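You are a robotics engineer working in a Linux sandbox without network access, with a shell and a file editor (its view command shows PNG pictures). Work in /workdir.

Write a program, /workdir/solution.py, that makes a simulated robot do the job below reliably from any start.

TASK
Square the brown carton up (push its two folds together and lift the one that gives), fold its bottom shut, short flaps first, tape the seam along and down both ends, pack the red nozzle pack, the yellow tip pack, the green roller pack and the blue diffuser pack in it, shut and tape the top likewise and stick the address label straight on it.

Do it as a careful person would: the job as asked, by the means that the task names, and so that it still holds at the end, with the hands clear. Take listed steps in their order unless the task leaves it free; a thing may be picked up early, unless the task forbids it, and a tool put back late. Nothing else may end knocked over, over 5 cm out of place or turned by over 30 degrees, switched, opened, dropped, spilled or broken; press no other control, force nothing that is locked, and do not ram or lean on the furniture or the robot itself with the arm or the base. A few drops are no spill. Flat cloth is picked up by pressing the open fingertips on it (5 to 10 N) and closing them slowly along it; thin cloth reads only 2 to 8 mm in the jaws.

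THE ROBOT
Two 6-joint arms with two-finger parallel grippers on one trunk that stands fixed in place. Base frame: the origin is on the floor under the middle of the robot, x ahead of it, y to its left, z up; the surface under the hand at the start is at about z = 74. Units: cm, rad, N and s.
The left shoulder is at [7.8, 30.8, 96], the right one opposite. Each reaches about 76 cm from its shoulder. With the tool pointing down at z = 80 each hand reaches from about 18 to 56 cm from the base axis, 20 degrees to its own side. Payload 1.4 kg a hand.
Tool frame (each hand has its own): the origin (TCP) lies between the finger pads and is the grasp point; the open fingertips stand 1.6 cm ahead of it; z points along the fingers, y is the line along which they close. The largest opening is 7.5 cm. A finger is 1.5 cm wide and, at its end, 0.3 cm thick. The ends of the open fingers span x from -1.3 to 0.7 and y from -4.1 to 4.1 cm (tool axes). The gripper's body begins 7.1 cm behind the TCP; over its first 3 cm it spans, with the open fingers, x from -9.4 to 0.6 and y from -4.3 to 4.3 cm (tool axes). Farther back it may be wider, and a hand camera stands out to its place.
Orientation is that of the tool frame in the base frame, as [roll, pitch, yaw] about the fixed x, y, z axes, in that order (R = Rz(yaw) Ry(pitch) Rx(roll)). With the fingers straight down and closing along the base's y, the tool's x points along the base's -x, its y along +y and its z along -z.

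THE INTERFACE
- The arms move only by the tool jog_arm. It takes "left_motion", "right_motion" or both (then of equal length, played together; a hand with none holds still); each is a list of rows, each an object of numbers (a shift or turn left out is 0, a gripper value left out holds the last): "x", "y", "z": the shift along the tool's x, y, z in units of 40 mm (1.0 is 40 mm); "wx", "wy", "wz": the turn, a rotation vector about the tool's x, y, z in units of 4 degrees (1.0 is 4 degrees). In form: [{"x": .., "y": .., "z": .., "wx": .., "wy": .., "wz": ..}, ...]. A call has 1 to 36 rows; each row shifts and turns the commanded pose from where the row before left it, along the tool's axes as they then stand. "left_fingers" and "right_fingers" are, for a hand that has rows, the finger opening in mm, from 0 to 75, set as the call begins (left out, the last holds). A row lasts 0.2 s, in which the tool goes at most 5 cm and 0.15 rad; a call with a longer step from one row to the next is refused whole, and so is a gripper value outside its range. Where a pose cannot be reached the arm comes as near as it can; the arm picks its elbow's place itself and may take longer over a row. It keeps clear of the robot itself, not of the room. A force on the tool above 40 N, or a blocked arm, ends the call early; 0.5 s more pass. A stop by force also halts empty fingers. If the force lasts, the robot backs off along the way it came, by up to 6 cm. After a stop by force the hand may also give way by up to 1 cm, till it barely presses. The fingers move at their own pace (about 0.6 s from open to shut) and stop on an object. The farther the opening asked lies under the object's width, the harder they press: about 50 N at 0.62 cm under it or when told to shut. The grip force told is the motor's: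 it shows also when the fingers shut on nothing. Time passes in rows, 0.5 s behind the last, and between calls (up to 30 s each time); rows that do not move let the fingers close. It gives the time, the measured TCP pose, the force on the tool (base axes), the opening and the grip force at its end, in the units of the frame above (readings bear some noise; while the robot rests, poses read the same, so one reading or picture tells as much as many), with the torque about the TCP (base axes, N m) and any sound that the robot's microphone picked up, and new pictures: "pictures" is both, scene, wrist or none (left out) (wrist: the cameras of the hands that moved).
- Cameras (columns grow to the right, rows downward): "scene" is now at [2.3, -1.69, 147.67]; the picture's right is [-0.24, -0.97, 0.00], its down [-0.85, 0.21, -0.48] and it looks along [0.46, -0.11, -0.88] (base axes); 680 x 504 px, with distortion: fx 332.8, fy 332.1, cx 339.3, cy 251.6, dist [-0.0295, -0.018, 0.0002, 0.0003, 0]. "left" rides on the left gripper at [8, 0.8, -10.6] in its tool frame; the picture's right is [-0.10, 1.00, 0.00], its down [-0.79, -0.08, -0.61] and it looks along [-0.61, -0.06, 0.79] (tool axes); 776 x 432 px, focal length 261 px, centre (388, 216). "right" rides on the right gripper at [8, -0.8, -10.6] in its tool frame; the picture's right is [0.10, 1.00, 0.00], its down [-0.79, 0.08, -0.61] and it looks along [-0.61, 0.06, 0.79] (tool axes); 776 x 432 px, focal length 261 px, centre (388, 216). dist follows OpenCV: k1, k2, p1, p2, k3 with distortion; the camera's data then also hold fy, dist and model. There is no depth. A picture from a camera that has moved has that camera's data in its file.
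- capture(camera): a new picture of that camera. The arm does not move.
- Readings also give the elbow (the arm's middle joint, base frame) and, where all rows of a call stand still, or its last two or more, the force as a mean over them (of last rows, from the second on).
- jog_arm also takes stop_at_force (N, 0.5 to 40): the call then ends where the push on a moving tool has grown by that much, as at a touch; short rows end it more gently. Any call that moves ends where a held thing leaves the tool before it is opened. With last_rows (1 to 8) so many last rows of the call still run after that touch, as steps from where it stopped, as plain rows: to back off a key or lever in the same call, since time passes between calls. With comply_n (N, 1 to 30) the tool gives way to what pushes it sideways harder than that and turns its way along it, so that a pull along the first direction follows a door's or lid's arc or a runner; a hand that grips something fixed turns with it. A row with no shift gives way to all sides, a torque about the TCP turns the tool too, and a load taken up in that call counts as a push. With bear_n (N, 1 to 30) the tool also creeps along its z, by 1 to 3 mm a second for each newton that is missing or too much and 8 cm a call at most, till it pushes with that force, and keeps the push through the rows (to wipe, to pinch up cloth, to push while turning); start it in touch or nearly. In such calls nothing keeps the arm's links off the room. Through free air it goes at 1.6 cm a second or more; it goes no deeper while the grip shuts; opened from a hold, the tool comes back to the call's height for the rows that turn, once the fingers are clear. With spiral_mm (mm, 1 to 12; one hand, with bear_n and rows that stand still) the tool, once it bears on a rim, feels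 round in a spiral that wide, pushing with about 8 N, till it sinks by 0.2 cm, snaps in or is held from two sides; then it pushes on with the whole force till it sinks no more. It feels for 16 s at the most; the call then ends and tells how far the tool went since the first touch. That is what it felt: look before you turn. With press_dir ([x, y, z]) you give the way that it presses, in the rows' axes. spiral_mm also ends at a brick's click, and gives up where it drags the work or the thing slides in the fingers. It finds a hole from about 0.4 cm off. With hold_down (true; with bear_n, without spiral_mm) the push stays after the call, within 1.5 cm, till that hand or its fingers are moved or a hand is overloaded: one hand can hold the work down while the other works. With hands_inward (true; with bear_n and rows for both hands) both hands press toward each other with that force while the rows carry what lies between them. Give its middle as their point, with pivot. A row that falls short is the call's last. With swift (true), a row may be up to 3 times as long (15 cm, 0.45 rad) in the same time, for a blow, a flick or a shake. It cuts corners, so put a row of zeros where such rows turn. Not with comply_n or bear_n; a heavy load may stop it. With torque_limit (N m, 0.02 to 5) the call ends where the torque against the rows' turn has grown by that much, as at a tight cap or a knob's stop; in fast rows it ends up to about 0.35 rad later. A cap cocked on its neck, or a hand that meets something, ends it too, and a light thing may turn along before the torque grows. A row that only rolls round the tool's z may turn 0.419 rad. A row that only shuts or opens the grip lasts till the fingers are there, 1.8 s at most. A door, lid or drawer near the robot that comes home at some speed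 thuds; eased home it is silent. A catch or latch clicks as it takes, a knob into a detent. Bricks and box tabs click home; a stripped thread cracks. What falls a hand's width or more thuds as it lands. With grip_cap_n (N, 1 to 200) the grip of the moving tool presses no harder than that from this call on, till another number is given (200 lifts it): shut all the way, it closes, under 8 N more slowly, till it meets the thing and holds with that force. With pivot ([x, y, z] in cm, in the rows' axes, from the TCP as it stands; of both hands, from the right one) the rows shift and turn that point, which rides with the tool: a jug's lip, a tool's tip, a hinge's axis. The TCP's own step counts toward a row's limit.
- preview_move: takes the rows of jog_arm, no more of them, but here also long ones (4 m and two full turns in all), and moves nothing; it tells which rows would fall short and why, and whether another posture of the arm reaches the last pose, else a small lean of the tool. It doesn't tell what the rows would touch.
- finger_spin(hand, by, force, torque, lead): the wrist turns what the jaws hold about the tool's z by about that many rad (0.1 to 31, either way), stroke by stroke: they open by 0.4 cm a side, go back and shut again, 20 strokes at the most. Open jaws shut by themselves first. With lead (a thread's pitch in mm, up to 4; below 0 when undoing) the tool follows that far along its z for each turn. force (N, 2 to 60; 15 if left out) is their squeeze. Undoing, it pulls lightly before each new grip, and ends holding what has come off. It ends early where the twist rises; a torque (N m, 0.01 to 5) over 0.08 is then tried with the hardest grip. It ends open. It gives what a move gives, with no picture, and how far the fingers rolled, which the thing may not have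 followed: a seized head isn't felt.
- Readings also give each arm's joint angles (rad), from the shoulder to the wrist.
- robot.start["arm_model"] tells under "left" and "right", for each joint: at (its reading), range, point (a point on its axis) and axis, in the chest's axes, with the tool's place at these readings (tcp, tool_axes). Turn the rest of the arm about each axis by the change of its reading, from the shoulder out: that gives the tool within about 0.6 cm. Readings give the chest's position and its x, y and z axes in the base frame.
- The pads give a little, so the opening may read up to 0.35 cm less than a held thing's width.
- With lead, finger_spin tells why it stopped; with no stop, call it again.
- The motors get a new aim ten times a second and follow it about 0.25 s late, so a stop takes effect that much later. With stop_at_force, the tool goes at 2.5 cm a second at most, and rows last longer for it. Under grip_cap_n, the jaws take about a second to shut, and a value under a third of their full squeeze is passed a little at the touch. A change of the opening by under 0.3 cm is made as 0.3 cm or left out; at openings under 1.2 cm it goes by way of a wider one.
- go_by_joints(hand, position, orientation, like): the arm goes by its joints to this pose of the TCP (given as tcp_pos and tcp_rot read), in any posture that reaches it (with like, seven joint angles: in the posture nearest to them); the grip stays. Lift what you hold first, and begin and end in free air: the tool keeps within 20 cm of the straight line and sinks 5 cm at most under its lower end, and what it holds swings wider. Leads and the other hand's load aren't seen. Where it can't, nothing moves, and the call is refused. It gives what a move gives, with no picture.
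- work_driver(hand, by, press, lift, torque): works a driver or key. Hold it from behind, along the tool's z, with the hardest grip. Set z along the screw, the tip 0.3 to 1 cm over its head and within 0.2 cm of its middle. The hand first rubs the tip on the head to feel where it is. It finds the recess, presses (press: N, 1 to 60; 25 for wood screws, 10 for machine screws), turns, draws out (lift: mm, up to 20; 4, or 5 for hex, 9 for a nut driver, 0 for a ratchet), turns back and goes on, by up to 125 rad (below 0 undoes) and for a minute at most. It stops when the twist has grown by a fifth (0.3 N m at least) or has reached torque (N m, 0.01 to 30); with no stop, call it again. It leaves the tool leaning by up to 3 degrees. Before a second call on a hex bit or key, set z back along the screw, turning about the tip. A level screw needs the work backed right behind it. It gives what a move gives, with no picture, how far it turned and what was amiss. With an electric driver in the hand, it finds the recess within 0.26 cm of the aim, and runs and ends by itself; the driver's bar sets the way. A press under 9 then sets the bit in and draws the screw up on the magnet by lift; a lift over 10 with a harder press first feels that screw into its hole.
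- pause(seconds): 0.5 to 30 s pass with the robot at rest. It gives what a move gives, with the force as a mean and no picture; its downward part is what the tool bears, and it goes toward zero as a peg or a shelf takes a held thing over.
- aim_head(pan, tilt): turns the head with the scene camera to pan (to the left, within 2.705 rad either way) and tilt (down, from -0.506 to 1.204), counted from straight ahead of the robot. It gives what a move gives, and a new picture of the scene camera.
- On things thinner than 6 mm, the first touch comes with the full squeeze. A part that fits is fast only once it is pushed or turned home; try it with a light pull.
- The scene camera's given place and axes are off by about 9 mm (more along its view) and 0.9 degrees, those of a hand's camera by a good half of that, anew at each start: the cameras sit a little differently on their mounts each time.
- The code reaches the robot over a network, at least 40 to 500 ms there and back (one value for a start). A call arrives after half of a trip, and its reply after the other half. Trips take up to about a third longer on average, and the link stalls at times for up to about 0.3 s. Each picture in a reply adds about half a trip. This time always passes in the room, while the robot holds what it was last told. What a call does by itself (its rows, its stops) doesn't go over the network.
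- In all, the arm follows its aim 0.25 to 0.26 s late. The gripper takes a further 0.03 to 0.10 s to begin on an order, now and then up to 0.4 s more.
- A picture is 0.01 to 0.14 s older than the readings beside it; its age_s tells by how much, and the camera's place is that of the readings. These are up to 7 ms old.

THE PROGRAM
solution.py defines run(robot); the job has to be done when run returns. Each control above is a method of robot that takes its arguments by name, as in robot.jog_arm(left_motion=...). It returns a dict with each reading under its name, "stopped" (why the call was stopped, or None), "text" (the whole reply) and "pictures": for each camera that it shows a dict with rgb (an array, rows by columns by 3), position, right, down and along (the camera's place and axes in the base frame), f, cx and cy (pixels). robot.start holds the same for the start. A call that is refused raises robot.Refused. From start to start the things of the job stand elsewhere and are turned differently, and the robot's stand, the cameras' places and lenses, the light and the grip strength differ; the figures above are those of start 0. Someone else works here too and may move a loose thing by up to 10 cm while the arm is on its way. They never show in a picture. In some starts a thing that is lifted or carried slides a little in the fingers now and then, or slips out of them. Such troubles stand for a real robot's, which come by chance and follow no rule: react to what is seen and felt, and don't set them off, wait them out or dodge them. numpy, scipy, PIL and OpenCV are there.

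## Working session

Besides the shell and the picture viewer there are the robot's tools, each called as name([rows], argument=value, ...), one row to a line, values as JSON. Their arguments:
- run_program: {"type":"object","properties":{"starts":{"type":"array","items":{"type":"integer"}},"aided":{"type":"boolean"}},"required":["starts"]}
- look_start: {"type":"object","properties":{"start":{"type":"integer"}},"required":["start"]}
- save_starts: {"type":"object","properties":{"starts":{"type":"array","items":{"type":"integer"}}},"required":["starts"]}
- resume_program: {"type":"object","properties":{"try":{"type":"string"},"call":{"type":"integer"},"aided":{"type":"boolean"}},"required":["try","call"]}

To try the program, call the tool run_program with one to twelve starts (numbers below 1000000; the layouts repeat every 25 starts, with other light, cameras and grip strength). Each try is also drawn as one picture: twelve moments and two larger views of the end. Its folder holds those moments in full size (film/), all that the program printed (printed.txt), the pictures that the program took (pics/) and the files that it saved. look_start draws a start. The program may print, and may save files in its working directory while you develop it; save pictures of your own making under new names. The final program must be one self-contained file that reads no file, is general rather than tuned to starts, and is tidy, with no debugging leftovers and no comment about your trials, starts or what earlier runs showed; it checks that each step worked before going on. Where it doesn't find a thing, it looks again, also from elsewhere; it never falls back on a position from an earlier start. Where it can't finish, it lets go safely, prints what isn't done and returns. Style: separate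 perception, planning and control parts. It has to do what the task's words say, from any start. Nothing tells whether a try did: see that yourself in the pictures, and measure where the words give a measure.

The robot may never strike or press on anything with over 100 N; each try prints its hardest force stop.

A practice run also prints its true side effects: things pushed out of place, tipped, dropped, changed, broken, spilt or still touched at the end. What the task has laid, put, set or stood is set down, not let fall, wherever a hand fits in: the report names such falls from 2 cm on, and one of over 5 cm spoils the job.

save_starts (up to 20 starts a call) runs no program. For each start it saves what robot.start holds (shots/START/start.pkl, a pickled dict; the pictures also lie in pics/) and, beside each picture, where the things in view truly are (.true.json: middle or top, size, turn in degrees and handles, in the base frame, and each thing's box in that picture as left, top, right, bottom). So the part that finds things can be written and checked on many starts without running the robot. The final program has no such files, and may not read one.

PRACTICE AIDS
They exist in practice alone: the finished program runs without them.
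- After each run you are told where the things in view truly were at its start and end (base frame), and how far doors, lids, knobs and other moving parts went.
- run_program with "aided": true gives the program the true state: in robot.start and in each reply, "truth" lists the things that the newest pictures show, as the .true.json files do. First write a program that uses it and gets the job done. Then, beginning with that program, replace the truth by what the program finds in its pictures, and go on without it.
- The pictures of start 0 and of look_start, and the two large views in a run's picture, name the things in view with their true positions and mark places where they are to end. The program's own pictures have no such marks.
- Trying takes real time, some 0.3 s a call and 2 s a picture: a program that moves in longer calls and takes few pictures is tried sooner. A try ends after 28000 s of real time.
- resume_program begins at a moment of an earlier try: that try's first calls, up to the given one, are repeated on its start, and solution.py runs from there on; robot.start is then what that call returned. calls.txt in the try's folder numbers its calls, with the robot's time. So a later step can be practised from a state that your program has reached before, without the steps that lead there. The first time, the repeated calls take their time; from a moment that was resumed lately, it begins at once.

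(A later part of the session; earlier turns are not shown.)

```bash
cd /workdir; cat src/e_job.py
```

```text
class Roller:
    """Leads the roller of the gun in the right hand round the box; places are in the box's frame."""

    def __init__(self, arms, box):
        self.arms, self.box = arms, box
        self.roller, self.drift = GUN_ROLLER.copy(), np.zeros(3)

    def gun(self):
        p, R = self.arms.pose("right")
        R = R @ GUN_GRASP.R.T
        return Pose(p + R @ (self.roller - GUN_ROLLER - GUN_GRASP.p), R)

    def place(self):
        return self.box.R.T @ (spot(self.gun(), *GUN_ROLLER) - self.box.p)

    def correct(self, offset):
        """Takes note that the roller truly lies that far from where it was thought to be."""
        self.roller = self.roller + self.gun().R.T @ self.box.R @ offset

    def go(self, along, height, lean, force=(0.0, 0.0), learn=(0.6, 0.0, 0.0)):
        goal = vec(0.0, along, height)
        self.arms.move({"right": taping_pose(self.box, goal + self.drift, lean, self.roller, force)}, step=0.7, turn=4.0)
        self.drift = np.clip(self.drift + vec(*learn) * (goal - self.place()), -3.0, 3.0)


class Job:
    """The steps of the job. Each starts from what is seen, checks its outcome and may be tried again."""

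    def __init__(self, robot):
        self.arms = Arms(robot)
        self.eyes = Eyes(robot, self.arms)
        self.bench = Bench()
        self.station = self.gun_home = self.gun_rest = self.held = None
        self.squeeze = LIGHT_SQUEEZE

    # --- Looking, and getting over trouble ---

    def park(self, *sides):
        self.arms.travel({side: PARKED[side] for side in sides or SIDES}, self.bench.blocks())

    def look_round(self):
        self.park()
        self.eyes.calibrate()
        bench, view = self.bench, self.eyes.scene()
        bench.table = find_table(view)
        bench.leaflet = [solid for solid in [find_leaflet(view, bench.table)] if solid]
        self.see_things(PACKS)
        found = self.eyes.find({"carton": lambda view: find_flat_carton(view, bench.table)})
        bench.carton = on_table(*expect(found, "the flat carton is not found")["carton"])
        self.gun_home = bench.gun

    def see_things(self, packs):
        """Finds the gun, the label and some packs; the hands are parked."""
        bench = self.bench
        found = self.eyes.find({"tape gun": lambda view: find_gun(view, bench.table), "label": lambda view: find_label(view, bench.table)})
        for name in ("tape gun", "label"):
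            expect(name in found or bench.carton, f"the {name} is not found")
        bench.gun = on_table(*found["tape gun"]) if "tape gun" in found else bench.gun
        bench.label = on_table(*found["label"]) if "label" in found else bench.label
        taken = gun_blocks(bench.gun) + ([bench.solid()] if bench.carton and bench.form is not FLAT else [])
        found = self.eyes.find({name: functools.partial(find_pack, name=name, table=bench.table, taken=taken) for name in packs}) if packs else {}
        bench.packs.update({name: on_table(*values) for name, values in found.items()})
        for name in packs:
            expect(name in bench.packs, f"the {name} pack is not found")
        return found

    def see_carton(self, form=None, near=None):
        """Finds the carton in a form. Returns the further values of that form."""
        bench = self.bench
        bench.form, bench.carton = form or bench.form, near or bench.carton
        found = self.eyes.find({"carton": lambda view: find_carton(view, bench.table, bench.form, bench.carton)})
        values = expect(found, "the carton is not seen as it should be")["carton"]
        bench.carton = on_table(*values[:3])
        return values[3:]

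    def approach(self, goals, fingers=None):
        """Brings the hands up to the carton, and makes sure that it has stayed where it was."""
        before = self.bench.carton
        self.arms.travel(goals, self.bench.blocks(), keep=2.0)
        self.arms.settle(goals, fingers)
        self.see_carton()
        expect(alike(before, self.bench.carton, 1.5, 6.0), "the carton has moved")
        self.bench.carton = before

    def free_hands(self, tries=3):
        """Takes the pressure off, sets down what is held and parks the hands."""
        arms = self.arms
        try:
            if self.gun_rest and arms.opening("right") < 1.5 or self.held and arms.opening(self.held[0]) < 2.5:
                self.gun_rest = self.held = None
                arms.load = {side: np.zeros((0, 4)) for side in SIDES}
            arms.move({"left": arms.pose("left"), "right": carrying(arms.pose("right")) if self.gun_rest else arms.pose("right")})
            for side in SIDES:
                if not len(arms.load[side]) and 0.6 < arms.opening(side) < 6.5:
                    arms.grip(side, arms.opening(side) + 1.0)
            if self.gun_rest:
                self.park("left")
                self.put_gun()
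            if self.held:
                self.put_pack(self.held[-1])
            self.park()
        except Trouble:
            if tries == 1:
                raise
            self.free_hands(tries - 1)

    def attempt(self, step, *arguments, tries=4):
        """Runs a step; after trouble the hands come away and everything is looked at afresh for another try."""
        for left in range(tries, 0, -1):
            try:
                return step(*arguments)
            except Trouble:
                if left == 1:
                    raise
            self.free_hands()
            self.see_things(list(self.bench.packs))
            self.see_carton()

    # --- Loose things on the table ---

    def drag(self, frames, presses, force):
        """Drags a flat thing along its frames and a little beyond, for what the fingertips lag; they are over it."""
        arms = self.arms
        frames = frames + [between(frames[0], frames[-1], 1 + 1.0 / max(norm(frames[-1].p - frames[0].p), 4.0))]

        def hands(frame, before, offsets):
            poses = {}
            for side, press in presses.items():
                way = spot(frame, *press.point) - spot(before, *press.point)
                poses[side] = press_pose(side, shifted(frame, offsets[side]), press, 0.0, force * (0.35 * way / (norm(way) + 0.1) - UP))
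            return poses

        arms.move(hands(frames[0], frames[0], dict.fromkeys(presses, np.zeros(3))))
        felt = {side: arms.point(side, finger_edge(-press.camera)) - spot(frames[0], *press.point) for side, press in presses.items()}
        arms.move(together([hands(frame, before, felt) for before, frame in zip(frames, frames[1:])]), step=1.3)
        arms.move({side: [arms.pose(side), shifted(arms.pose(side), UP * 4.0)] for side in presses}, step=1.5)

    def see_pack_below(self, side, name):
        pack = self.bench.packs[name]
        fit = find_pack_below(self.eyes.hand(side), name, pack)
        seen = on_table(*fit.values)
        expect(fit.misfit < 0.3 and alike(seen, pack, 2.5, 20.0), f"the {name} pack has moved")
        return seen

    def take_pack(self, side, name, pick):
        arms, bench = self.arms, self.bench
        pack, (length, width, _) = bench.packs[name], PACKS[name]
        over = pick_pose(pack, pick, HOVER)
        arms.travel({other(side): PARKED[other(side)], side: over}, bench.blocks())
        arms.settle({side: over}, {side: FULL_OPENING})
        seen = self.see_pack_below(side, name)
        arms.move({side: [arms.lagging(side, pick_pose(seen, pick, height)) for height in (HOVER - 0.5, 0.0)]}, step=1.2)
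        if arms.pose(side).p[2] > TABLE + GRIP_HEIGHT + 0.5:
            arms.move({side: shifted(arms.aim[side], UP * (TABLE + GRIP_HEIGHT - arms.pose(side).p[2]))})
        if arms.pose(side).p[2] < TABLE + GRIP_HEIGHT + 1.0:
            arms.grip(side, 0.0, 20.0)
        if abs(arms.opening(side) - width) > 0.6:
            arms.let_go(side, FULL_OPENING)
            arms.move({side: shifted(arms.aim[side], UP * (HOVER + 1.0))}, step=1.5)
            raise Trouble(f"the {name} pack is not in the jaws")
        body = [spot(pack, end * (length - width) / 2, 0, width / 2) for end in (-1, 1)]
        arms.load[side] = np.array([np.r_[over.R.T @ (point - pick_pose(pack, pick).p), width / 2] for point in body])
        self.held = side, name, pick, pack
        arms.move({side: shifted(arms.aim[side], UP * HOVER)}, step=1.5)

    def put_pack(self, place):
        arms, bench = self.arms, self.bench
        side, name, pick, _ = self.held
        over = pick_pose(place, pick, HOVER)
        arms.travel({side: over}, bench.blocks(name), keep=1.5)
        arms.move({side: [arms.lagging(side, pick_pose(place, pick, height)) for height in (1.0, -0.5)]})
        bench.packs[name], self.held = place, None
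        arms.let_go(side, min(PACKS[name][1] + 2.0, FULL_OPENING))
        arms.move({side: shifted(arms.aim[side], UP * (HOVER + 0.5))}, step=1.8)

    def clear_away(self, needed):
        """Moves the packs out of the room that is needed, to where the left hand can take them later."""
        bench = self.bench
        standing = [box_block(self.station, BOTTOM_UP)]

        def in_the_way(name):
            pack = bench.packs[name]
            return (gap_between(block_on(pack, PACKS[name]), needed) < -1.0
                    or not plan_pick(name, pack, bench.blocks(name, "carton", *waiting(name)) + standing))

        def waiting(name):
            return list(PACKS)[:list(PACKS).index(name)]

        for _ in range(12):
            names = sorted(filter(in_the_way, bench.packs), key=lambda name: norm(bench.packs[name].p - SHOULDER["left"]))
            if not names:
                return
            moves = ((side, name, plan_set_aside(side, name, bench.packs[name], bench.blocks(name), room, bench.table, standing if room else []))
                     for side, room in (("left", needed), ("right", needed), ("right", [])) for name in names)
            move = next((move for move in moves if move[2]), None)
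            if move:
                side, name, (pick, place) = move
                self.take_pack(side, name, pick)
                self.put_pack(place)
                continue
            pulls = ((name, plan_pull(name, bench.packs[name], bench.blocks(name, *nudged), bench.table))
                     for nudged in ((), ("carton",)) for name in names[::-1])
            name, (frames, presses) = expect(next((pull for pull in pulls if pull[1]), None), "a pack can be neither taken nor pulled")
            self.pull_pack(name, frames, presses)
        raise Trouble("the packs do not get out of the way")

    def pull_pack(self, name, frames, presses):
        (side, press), = presses.items()
        over = press_pose(side, frames[0], press, 3.0)
        self.arms.travel({other(side): PARKED[other(side)], side: over}, self.bench.blocks(), keep=2.0)
        self.arms.settle({side: over})
        offset = self.see_pack_below(side, name).p - frames[0].p
        self.drag([shifted(frame, offset) for frame in frames], presses, 4.0)
        self.bench.packs[name] = frames[-1]
        self.park()
        self.see_things([name])
        self.see_carton()

    # --- Squaring the carton up ---

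    def square_up(self):
        bench = self.bench
        self.station = self.station or expect(plan_station(bench.fixtures(), bench.table), "there is no room to work in")
        for bother in (0.06, 0.1, 0.14, 0.2, 0.3, 0.4):
            if bench.form is not FLAT:
                break
            place = plan_squaring_place(bench.carton, self.station, bench.blocks("carton", *PACKS), bench.table, bother)
            stays = expect(place, "there is no room to square the carton") is bench.carton
            self.clear_away(room_needed(self.station) + [flat_block(frame) for frame in sweep(bench.carton, place)]
                            + [block_on(place, (14.0, 21.0, 10.0), x=-2.0, y=FOLD_BRACED + 9.5)])
            if stays:
                self.open_out()
            else:
                frames, presses = expect(plan_drag(bench.carton, place, bench.blocks("carton"), bench.table), "the carton cannot be dragged")
                self.approach({side: press_pose(side, frames[0], press, 3.5) for side, press in presses.items()})
                self.drag(frames, presses, 7.0)
                self.see_carton(near=frames[-1])
        expect(bench.form is not FLAT, "the carton stays flat")
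        if self.see_tube() < 80.0:
            self.bend_again()
            expect(self.see_tube() > 77.0, "the carton does not stay square")

    def see_tube(self):
        """Finds the carton anywhere between flat and square. Returns the angle of its short walls."""
        lean, = self.see_carton()
        self.bench.form = tube_form(lean) if lean > 15.0 else FLAT
        return lean

    def open_out(self):
        """Pushes the two folds of the flat carton together and lifts the one that gives."""
        arms, carton = self.arms, self.bench.carton
        along = carton.R @ LEFT

        def hands(gap, left_height, right_height):
            return {"left": bracing_pose(carton, spot(carton, -0.5, FOLD_BRACED + gap[0], left_height)),
                    "right": fork_pose(carton, spot(carton, -0.5, FOLD_GIVING - gap[1], right_height))}

        def tips():
            return arms.point("left", BRACING_TIP), arms.point("right", FORK_TIP)

        self.approach(hands((2.3, 3.0), 2.5, 2.5), {"right": FORK_OPENING})
        arms.move(hands((2.3, 3.0), -1.3, -1.3), step=0.5)
        left_floor, right_floor = (tip[2] - TABLE for tip in tips())
        arms.move(together([hands((2.3, 3.0), left_floor + 0.4, right_floor + 0.3), hands((-0.2, -0.7), left_floor + 0.2, right_floor + 0.1)]), step=0.7)
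        braced, giving = (vec(*tip[:2], TABLE + floor) for tip, floor in zip(tips(), (left_floor, right_floor)))
        for steps in (((4, 0.0), (7, 1.5), (10, 3.0)), ((13, 4.0), (15, 5.5), (15, 7.0)), ((19, 7.0),)):
            arms.move(together([{"left": bracing_pose(carton, braced, 0, -along * 0.7 * force - UP * 7.0),
                                 "right": fork_pose(carton, giving + UP * lift, along * force - UP * (force * lift / 37 if lift else 2.0))}
                                for force, lift in steps]), step=0.6, turn=2.0)
            closer = (braced - giving - tips()[0] + tips()[1]) @ along
            if closer > 1.6:
                break
        self.bench.form = tube_form(40.0)
        expect(closer > 1.6 and tips()[1][2] > giving[2] + 2.5, "the fold does not give")
        self.bend_over(carton, braced, giving, 40)

    def bend_again(self):
        arms, carton, (lean,) = self.arms, self.bench.carton, self.bench.form.more
        braced, giving = spot(carton, -0.5, FOLD_BRACED + 0.3, 0.3), spot(carton, -0.5, FOLD_GIVING - 0.3, 0.0)
        self.approach({"left": bracing_pose(carton, braced + carton.R @ vec(0, 2.5, 1.5), lean),
                       "right": fork_pose(carton, giving + carton.R @ (fold_arc(lean) - LEFT * 3.5))}, {"right": FORK_OPENING})
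        arms.move({"left": bracing_pose(carton, braced, lean), "right": fork_pose(carton, giving + carton.R @ fold_arc(lean))})
< truncated lines 285-384 >
...elt(other(side)) - braced) @ flap.out) if angle < 75 else given
            lag = tip + given - felt(side)
            drift = np.clip(drift + 0.7 * lag * vec(1, 1, 1 - flat), -3.0, 3.0)
        folded = norm(lag[:2]) < 1.8 and -1.9 < lag[2] < 1.3
        arms.pause((6.0 if flat else 14.0) if folded else 0.5)
        steps = [(angle, 0.0) for angle in np.arange(flap.end - 18, 30, -20)] + [(20, 2.5)]
        back = [flap_poses(shifted(box, box.R @ given), flap, top, *step) for step in steps]
        arms.move({side: [poses[side] for poses in back], other(side): back[-1][other(side)]}, step=1.6, turn=5.0)
        self.see_carton(standing_form(top, number + folded))
        expect(folded, f"the {flap.name} flap is not folded")

    def fold(self, top):
        for number in range(len(FLAPS)):
            self.attempt(self.fold_flap, number, top)

    # --- The tape ---

    def see_gun(self):
        found = self.eyes.find({"gun": lambda view: find_gun(view, self.bench.table)})
        self.bench.gun = on_table(*expect(found, "the tape gun is not found")["gun"])

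    def reach_for_gun(self, over, opening):
        """Brings the open right hand over the gun, and makes sure that the gun has stayed where it was."""
        bench = self.bench
        self.arms.travel({"left": PARKED["left"], "right": over}, bench.blocks())
        self.arms.settle({"right": over}, {"right": opening})
        view = self.eyes.scene()
        fit = fit_outline(view, view.evidence("gun"), gun_shape, [(*bench.gun.p[:2], yaw_of(bench.gun.R))], (0.5, 0.5, 3.0))
        expect(fit.misfit < 0.25 and alike(on_table(*fit.values), bench.gun, 2.0, 15.0), "the tape gun has moved")

    def tow_gun(self, frames, tow):
        arms = self.arms
        self.reach_for_gun(towing_pose(frames[0], tow, HOVER), 6.0)
        arms.move({"right": arms.lagging("right", towing_pose(frames[0], tow))}, step=1.2)
        arms.grip("right", 0.0)
        held = abs(arms.opening("right") - 2.6) < 0.8
        if held:
            arms.move({"right": [towing_pose(frame, tow) for frame in frames]}, step=1.0)
            arms.settle({"right": towing_pose(frames[-1], tow)}, tolerance=0.5)
            self.bench.gun = frames[-1]
        arms.move({"right": arms.pose("right")})
        arms.grip("right", 5.0)
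        arms.move({"right": shifted(arms.aim["right"], UP * HOVER)}, step=1.6)
        expect(held, "the gun's handle is not in the jaws")
        self.park()
        self.see_gun()

    def take_gun(self):
        arms, bench = self.arms, self.bench
        for _ in range(3):
            if gun_fitness(bench.gun, bench.blocks("gun")) < 0.02:
                self.tow_gun(*expect(plan_tow_ready(bench.gun, bench.blocks("gun"), bench.table), "the tape gun is out of reach"))
        self.reach_for_gun(gun_grasp_pose(bench.gun, 7.0), 6.0)
        arms.move({"right": arms.lagging("right", gun_grasp_pose(bench.gun))}, step=1.4)
        arms.grip("right", 0.0)
        if abs(arms.opening("right") - 2.6) > 0.6:
            arms.grip("right", 6.0)
            arms.move({"right": gun_grasp_pose(bench.gun, 7.0)}, step=1.5)
            raise Trouble("the gun's handle is not in the jaws")
        self.gun_rest, bench.gun, arms.load["right"] = bench.gun, None, GUN_IN_HAND
        arms.move({"right": carrying(gun_grasp_pose(self.gun_rest, 8.0))}, step=1.3)

    def put_gun(self):
        arms = self.arms
        high, low, down = (carrying(gun_grasp_pose(self.gun_rest, height)) for height in (8.0, 2.5, 0.0))
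        arms.travel({"right": high}, self.bench.blocks())
        arms.move({"right": low}, step=1.5)
        arms.move({"right": [down, gun_grasp_pose(self.gun_rest, -0.3)]}, step=0.5)
        self.bench.gun, self.gun_rest = self.gun_rest, None
        arms.let_go("right", 6.0)
        arms.move({"right": shifted(arms.aim["right"], UP * 7.0)}, step=2.0)

    def lift_left_hand(self):
        self.arms.move({"left": [self.arms.pose("left"), shifted(self.arms.pose("left"), vec(0, 2.0, 4.5))]}, step=1.3)

    def see_shut_box(self, top):
        """The box with its flaps down, as a view and a frame; the frame stays as it was if the box is not clearly seen."""
        view, bench = self.eyes.scene(), self.bench
        fit = find_carton(view, bench.table, shut_form(top), bench.carton)
        if trusted(fit) and alike(on_table(*fit.values), bench.carton, 5.0, 15.0):
            bench.carton = on_table(*fit.values)
        return view, bench.carton

    def tape(self, top):
        arms, bench = self.arms, self.bench
        self.shift_box(expect(plan_taping_place(self.station, top, bench.fixtures(), bench.table), "there is no room to tape in"))
        self.take_gun()
        self.see_carton()
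        roller = Roller(arms, bench.carton)
        along, height, lean = LINING_UP
        arms.travel({"right": taping_pose(roller.box, (0, along, top + height), lean, force=(0, 0))}, bench.blocks())
        roller.go(along, top + height, lean, learn=(0.7, 0.7, 0.7))
        fit = find_roller(self.eyes.scene(), roller.gun())
        expect(fit.seen > 0.5 and norm(fit.values[:2]) < 4.0, "the gun does not sit right in the hand")
        roller.correct(roller.box.R.T @ vec(*fit.values[:2], 0))
        self.hold_flaps(top)
        roller.box = self.see_shut_box(top)[1]
        self.tape_first_end(roller, top)
        self.tape_seam(roller, top)
        unbroken = self.tape_second_end(roller, top)
        self.lift_left_hand()
        self.park("left")
        self.put_gun()
        self.park()
        seam, end = taped_share(*self.see_shut_box(top), top)
        expect(unbroken and seam > 0.8 and end >= 2.0, "the tape does not cover the seam and the ends")
        bench.form = shut_form(top)

    def hold_flaps(self, top):
        """Presses both long flaps down with the open left hand."""
        arms, box, hinge = self.arms, self.bench.carton, top + FLAPS[-1].rise
        self.approach({"left": straddle_pose(box, hinge + 9.0)}, {"left": FULL_OPENING})
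        arms.move({"left": arms.lagging("left", straddle_pose(box, hinge + 4.5))})
        for height, force in ((3.0, 6.0), (1.5, 14.0), (0.3, 20.0)):
            arms.move({"left": straddle_pose(box, hinge + height, force)}, step=0.8)
        expect(arms.point("left")[2] < TABLE + hinge + 1.8, "the long flaps do not go down")
        arms.grip("left", 4.0)

    def tape_first_end(self, roller, top):
        """Sets the tape on the far end and rolls it up over the edge; where it is not heard to unwind, the roller is set anew."""
        low = top - 5.5
        for aside in (0.0, 1.2, -2.4):
            roller.correct(AHEAD * aside)
            for _ in range(2):
                roller.go(-WALL - 2.0, low, -10, learn=(0.7, 0.6, 0.6))
            self.arms.heard = ""
            for _ in range(2):
                roller.go(-WALL, low, -10, (5.0, 0.0))
                roller.correct(LEFT * (-WALL - roller.place()[1]))
            for height in (top - 3.0, top - 0.7):
                roller.go(-WALL, height, -10, (4.0, 0.0))
            if "rip" in self.arms.heard:
                break
            roller.go(-WALL - 2.0, height, -10)
        expect("rip" in self.arms.heard, "the tape does not stick to the far end")
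        self.arms.heard = ""
        for height in np.arange(top, top + 3.0, 0.4):
            roller.go(-WALL, height, -10, (3.5, 0.0))
            if roller.place()[1] > -WALL + 0.9:
                break
        roller.drift[1:] = 0.0

    def tape_seam(self, roller, top):
        arms, bench = self.arms, self.bench
        blocks = bench.blocks("carton") + [box_block(roller.box, top)]

        def roll(*steps):
            """Rolls on, and then looks how far the roller is off the seam."""
            for along, lean in steps:
                roller.go(along, top + ROLLER_RADIUS, lean, (0.0, -6.0))
                roller.correct(UP * 0.7 * (top + ROLLER_RADIUS - roller.place()[2]))
            fit = find_roller_end(self.eyes.scene(), roller.box, roller.place())
            if fit.seen > 0.3 and fit.misfit < 0.12:
                roller.correct(AHEAD * 0.8 * fit.values[0])

        roll((-10.0, -10), (-8.0, -7))
        roll((-6.0, -4), (-4.0, 0))
        self.lift_left_hand()
        arms.travel({"left": Pose(vec(42.0, 38.0, 98.0), pointing(55, -70))}, bench.blocks())
        roll((-2.0, 7))
        roll((0.0, 15), (1.8, 24))
        roll((4.0, 35), (6.0, 44), (7.5, 52))
        pose = expect(plan_hold_down(roller.box, top, bench.fixtures()), "the box cannot be held down")
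        arms.travel({"left": shifted(pose, UP * 3.0)}, blocks, keep=2.0)
        for force in (7.5, 15.0):
            arms.move({"left": bearing("left", pose, (spot(pose, *TIP), -UP * force))})
        roll((9.3, 52), (10.7, 52))

    def tape_second_end(self, roller, top):
        """Rolls the tape down the near end and tips the gun till its blade cuts. Returns whether the strip was whole till then."""
        for along in np.arange(11.8, 16.0, 0.5):
            roller.go(along, top + ROLLER_RADIUS, 52, (0.0, -5.0))
            if roller.place()[2] < top + 0.3:
                break
        roller.go(max(roller.place()[1], WALL), top - 2.6, 52, (-1.0, 0.0), learn=(0.6, 0.0, 0.6))
        roller.go(WALL, top - 3.0, 52, (-5.0, 0.0))
        roller.correct(LEFT * (WALL - roller.place()[1]))
        for height in (top - 4.8, top - 6.5):
            roller.go(WALL, height, 52, (-5.0, 0.0))
        unbroken, self.arms.heard = "snap" not in self.arms.heard, ""
        for lean in (42, 34, 27, 20, 14):
            roller.go(WALL, top - 6.5, lean, (-4.0, 0.0))
            if "snap" in self.arms.heard:
                break
        roller.go(WALL + 3.5, top - 5.5, lean)
        return unbroken

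    def return_gun(self):
        bench = self.bench
        for _ in range(3):
            if alike(bench.gun, self.gun_home, 2.0, 12.0):
                return
            frames, tow = expect(plan_tow_home(bench.gun, self.gun_home, bench.blocks("gun"), bench.table), "the gun cannot be put back")
            if alike(bench.gun, frames[-1], 1.2, 5.0):
                break
            self.tow_gun(frames, tow)
        expect(alike(bench.gun, self.gun_home, 4.5, 27.0), "the gun is not back in its place")

    # --- Packing and labelling ---

    def pack(self, name):
        arms, bench = self.arms, self.bench
        self.shift_box(self.station, 2.5, 8.0)
        self.take_pack("left", name, expect(plan_pick(name, bench.packs[name], bench.blocks(name)), f"the {name} pack cannot be taken"))
        way = packing_way(bench.carton, SLOTS[name])
        arms.travel({"left": way[0]}, bench.blocks(name), keep=1.5)
        arms.settle({"left": way[0]})
        del bench.packs[name]
        self.held = None
        try:
            arms.move({"left": way[1:-1]}, step=1.3, turn=4.0)
            arms.move({"left": arms.lagging("left", shifted(way[-1], -UP * 0.4))}, step=0.8)
        finally:
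            arms.let_go("left", arms.opening("left") + 0.9)
            arms.move({"left": way[-2::-1]}, step=1.7, turn=5.0)

    def stick_label(self):
        arms, bench = self.arms, self.bench
        for _ in range(3):
            place, pinch = expect(plan_label(bench.label, bench.carton, bench.fixtures(), bench.table), "the label cannot be reached")
            if place is bench.carton:
                break
            self.shift_box(place)
        label, box = bench.label, bench.carton
        arms.travel({"right": PARKED["right"], "left": label_pose(label, pinch, -2.5)}, bench.blocks(), keep=2.0)
        arms.settle({"left": label_pose(label, pinch, -2.5)}, {"left": 3.0})
        fit = find_label(self.eyes.scene(), bench.table)
        expect(not trusted(fit) or alike(on_table(*fit.values), label, 1.5, 10.0), "the label has moved")
        arms.move({"left": arms.lagging("left", label_pose(label, pinch, LABEL_OVERLAP))}, step=0.8)
        arms.settle({"left": label_pose(label, pinch, LABEL_OVERLAP)})
        arms.grip("left", 0.0)
        arms.move({"left": [label_pose(label, pinch, LABEL_OVERLAP - back, up) for back, up in ((1.6, 1.0), (4.6, 2.5), (7.0, 4.0), (7.8, 7.0))]}, step=0.8)
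        arms.travel({"left": laying_pose(box, pinch, 0.0, 7.0)}, bench.blocks("carton") + [box_block(box, UPRIGHT + 4.0)], keep=2.0, shut=False)
        for back, height in ((-0.6, 5.0), (-0.3, 3.0), (0.0, 1.2)):
            arms.move({"left": arms.lagging("left", laying_pose(box, pinch, back, height))}, step=0.8)
        dab = plan_dab(box, bench.fixtures())
        arms.travel({"right": dab(0, -3.0, 3.0)}, bench.blocks(), keep=2.0)
        arms.move({"right": dab(0, -3.0, 0.0, 6.0)}, step=0.8)
        arms.move({"left": laying_pose(box, pinch, 0.0, 1.4)}, fingers={"left": 1.5}, wait=3)
        arms.move({"left": [laying_pose(box, pinch, 2.4, 1.6), laying_pose(box, pinch, 7.0, 3.0)]}, step=0.8)
        self.park("left")
        for across, along in ((0, 0.5), (-2.2, 4.0), (2.2, 4.0), (2.2, -4.0), (-2.2, -4.0)):
            arms.move({"right": [shifted(arms.pose("right"), UP * 1.5), dab(across, along, 1.5), dab(across, along, 0.0, 5.0)]}, step=1.0)
        arms.move({"right": shifted(arms.pose("right"), UP * 4.0)}, step=1.5)
        self.park()
        self.see_carton()
        fit = find_stuck_label(self.eyes.scene(), bench.carton)
        expect(trusted(fit) and abs(wrap(fit.values[2] - yaw_of(bench.carton.R), 90)) < 8.0, "the label is not seen straight on the box")

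    def steps(self):
        """The job's steps in their order: what each is called, and what it does."""
        attempt = self.attempt
        return [("finding the things", self.look_round),
                ("squaring the carton up", lambda: attempt(self.square_up, tries=6)),
                ("standing it bottom up", lambda: attempt(self.stand_bottom_up)),
                ("folding its bottom shut", lambda: self.fold(BOTTOM_UP)),
                ("taping its bottom", lambda: attempt(self.tape, BOTTOM_UP)),
                ("laying it over", lambda: attempt(self.lay_over)),
                ("standing it upright", lambda: attempt(self.stand_upright)),
                *[(f"packing the {name} pack", functools.partial(attempt, self.pack, name)) for name in PACKS],
                ("folding its top shut", lambda: self.fold(UPRIGHT)),
                ("taping its top", lambda: attempt(self.tape, UPRIGHT)),
                ("putting the tape gun back", lambda: attempt(self.return_gun)),
                ("sticking the label on", lambda: attempt(self.stick_label, tries=2))]


def run(robot):
    job = Job(robot)
    steps = job.steps()
    for number, (_, step) in enumerate(steps):
        try:
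            step()
        except Trouble as trouble:
            print(f"Stopped because {trouble}. Not done: {', '.join(name for name, _ in steps[number:])}.")
            with contextlib.suppress(Trouble):
                job.free_hands()
            return
    print("The carton is packed, taped and labelled.")
```

```bash
cd /workdir; sed -n 283,388p src/e_job.py
```

```text
                       "right": fork_pose(carton, giving + carton.R @ (fold_arc(lean) - LEFT * 3.5))}, {"right": FORK_OPENING})
        arms.move({"left": bracing_pose(carton, braced, lean), "right": fork_pose(carton, giving + carton.R @ fold_arc(lean))})
        self.bend_over(carton, braced, giving, int(lean))

    def bend_over(self, carton, braced, giving, start):
        """Leads the fold that gives well past square and holds it there, so that the card springs back to square."""
        def hands(angle, radius=SHORT_WALL, effort=1.0):
            point = giving + carton.R @ fold_arc(angle, radius)
            push = unit(braced - point) * np.interp(angle, (40, 60, 100, 120), (7, 3.5, 2, 0.5)) - UP * np.interp(angle, (100, 120), (0, 2))
            brace = (carton.R @ -LEFT * np.interp(angle, (40, 60), (5, 2)) - UP * 6.0) * (angle < 118)
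            return {"left": bracing_pose(carton, braced + UP * 0.4 * (angle >= 118), angle, brace), "right": fork_pose(carton, point, push * effort)}

        self.arms.move(together([hands(angle) for angle in [*range(start, 114, 10), 117, 122, 128, OVERBEND]]), step=1.2, turn=3.0)
        self.bench.form = tube_form(88.0)
        self.arms.pause(20.0)
        back = [hands(angle, radius, 0.0)["right"] for angle, radius in ((120, 15), (105, 15), (95, 15.3), (85, 15.5), (75, 16), (65, 18.5))]
        self.arms.move({"right": back}, step=1.4)

    # --- Moving the box between the fingertips ---

    def squeeze_along(self, frames, holds, easing=()):
        """Leads the box through frames between two fingertips; through the last frames the squeeze eases by factors."""
        arms = self.arms

        def hands(frame, gap, effort=0.0):
            return {side: squeeze_pose(side, frame, holds[side], gap, self.squeeze * effort) for side in SIDES}

        self.approach(hands(frames[0], STAND_OFF))
        arms.move(together([hands(frames[0], 0.0), hands(frames[0], 0.0, 1.0)]), step=1.1)
        left, right = (arms.point(side, finger_edge(INWARD[side])) for side in SIDES)
        gap = float(np.clip((left - right) @ frames[0].R @ LEFT / 2 - HALF_LENGTH, -1.0, 1.0))
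        efforts = [1.0] * (len(frames) - len(easing)) + list(easing)
        arms.move(together([hands(frame, gap, effort) for frame, effort in zip(frames, efforts)]), step=1.1, turn=3.3)
        arms.move(together([hands(frames[-1], gap), hands(frames[-1], STAND_OFF)]), step=1.2)

    def shift_box(self, goal, distance=2.0, angle=6.0):
        bench = self.bench
        for _ in range(4):
            if alike(bench.carton, goal, distance, angle):
                return
            beyond = Pose(goal.p, between(bench.carton, goal, 1.06).R)
            place, frames, holds = expect(plan_shift(bench.carton, beyond, bench.form, bench.blocks("carton")), "the box cannot be shifted")
            self.squeeze_along(frames, holds)
            self.see_carton(near=place)
        expect(alike(bench.carton, goal, 2 * distance, 2 * angle), "the box does not come to its place")

    def roll_box(self, grip, ahead, form, face, behind=0.0):
        """Rolls the box forward to the station, held at grip (x, z); its middle ends that far behind the fingertips."""
        bench = self.bench

        def plan():
            start = Pose(vec(*bench.solid().centre[:2], TABLE + grip[1]) + bench.carton.R @ AHEAD * grip[0], bench.carton.R)
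            return plan_roll(start, self.station, ahead, bench.solid(), bench.blocks("carton"))

        way = plan() if alike(bench.carton, self.station, 14.0, 25.0) else None
        if not way:
            self.shift_box(self.station)
            way = expect(plan(), "the box cannot be rolled")
        before = bench.form, bench.carton
        try:
            self.squeeze_along(*way, easing=(0.7, 0.45, 0.2))
        except Trouble:
            self.free_hands()
        try:
            self.see_carton(form, shifted(self.station, -AHEAD * behind))
            expect(top_face(self.eyes.scene(), bench.solid()) == face, "the box has not rolled")
        except Trouble:
            bench.form, bench.carton = before
            raise

    def stand_bottom_up(self):
        self.square_up()
        self.roll_box((-3.0, HALF_WIDTH + 0.5), HALF_TUBE + 3.0, standing_form(BOTTOM_UP), "open")

    def lay_over(self):
        self.squeeze = FIRM_SQUEEZE
        self.roll_box((0.0, 11.5), HALF_WIDTH, LYING, "plain", 11.5 - BOTTOM_UP / 2)

    def stand_upright(self):
        self.roll_box((11.5 - BOTTOM_UP / 2, HALF_WIDTH), BOTTOM_UP - 11.5, standing_form(UPRIGHT), "open")

    # --- The flaps ---

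    def fold_flap(self, number, top):
        """Leads a fingertip along a flap's arc, while the other hand braces the box and feels how far it gives way."""
        self.shift_box(self.station, 3.0, 10.0)
        arms, box, flap = self.arms, self.bench.carton, FLAPS[number]
        side = flap.side

        def felt(hand):
            return box.R.T @ (arms.point(hand) - box.p)

        self.approach(flap_poses(box, flap, top, 0, 2.5))
        arms.move(flap_poses(box, flap, top, 0, effort=1.0), step=0.8)
        braced, drift, given = felt(other(side)), np.zeros(3), np.zeros(3)
        for angle in [*range(15, int(flap.end) - 8, 15), flap.end, flap.end]:
            contacts = flap_contacts(flap, top, angle)
            (tip, axes, force), (wall, brace_axes, brace) = contacts[side], contacts[other(side)]
            flat = angle == flap.end == 90
            arms.move({side: contact_pose(side, box, tip + given + drift, axes, force, 1.0 + 0.4 * flat),
                       other(side): contact_pose(other(side), box, wall + flap.out * ((braced - wall) @ flap.out), brace_axes, brace)}, step=0.8)
            given = flap.out * ((felt(other(side)) - braced) @ flap.out) if angle < 75 else given
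            lag = tip + given - felt(side)
            drift = np.clip(drift + 0.7 * lag * vec(1, 1, 1 - flat), -3.0, 3.0)
        folded = norm(lag[:2]) < 1.8 and -1.9 < lag[2] < 1.3
        arms.pause((6.0 if flat else 14.0) if folded else 0.5)
```

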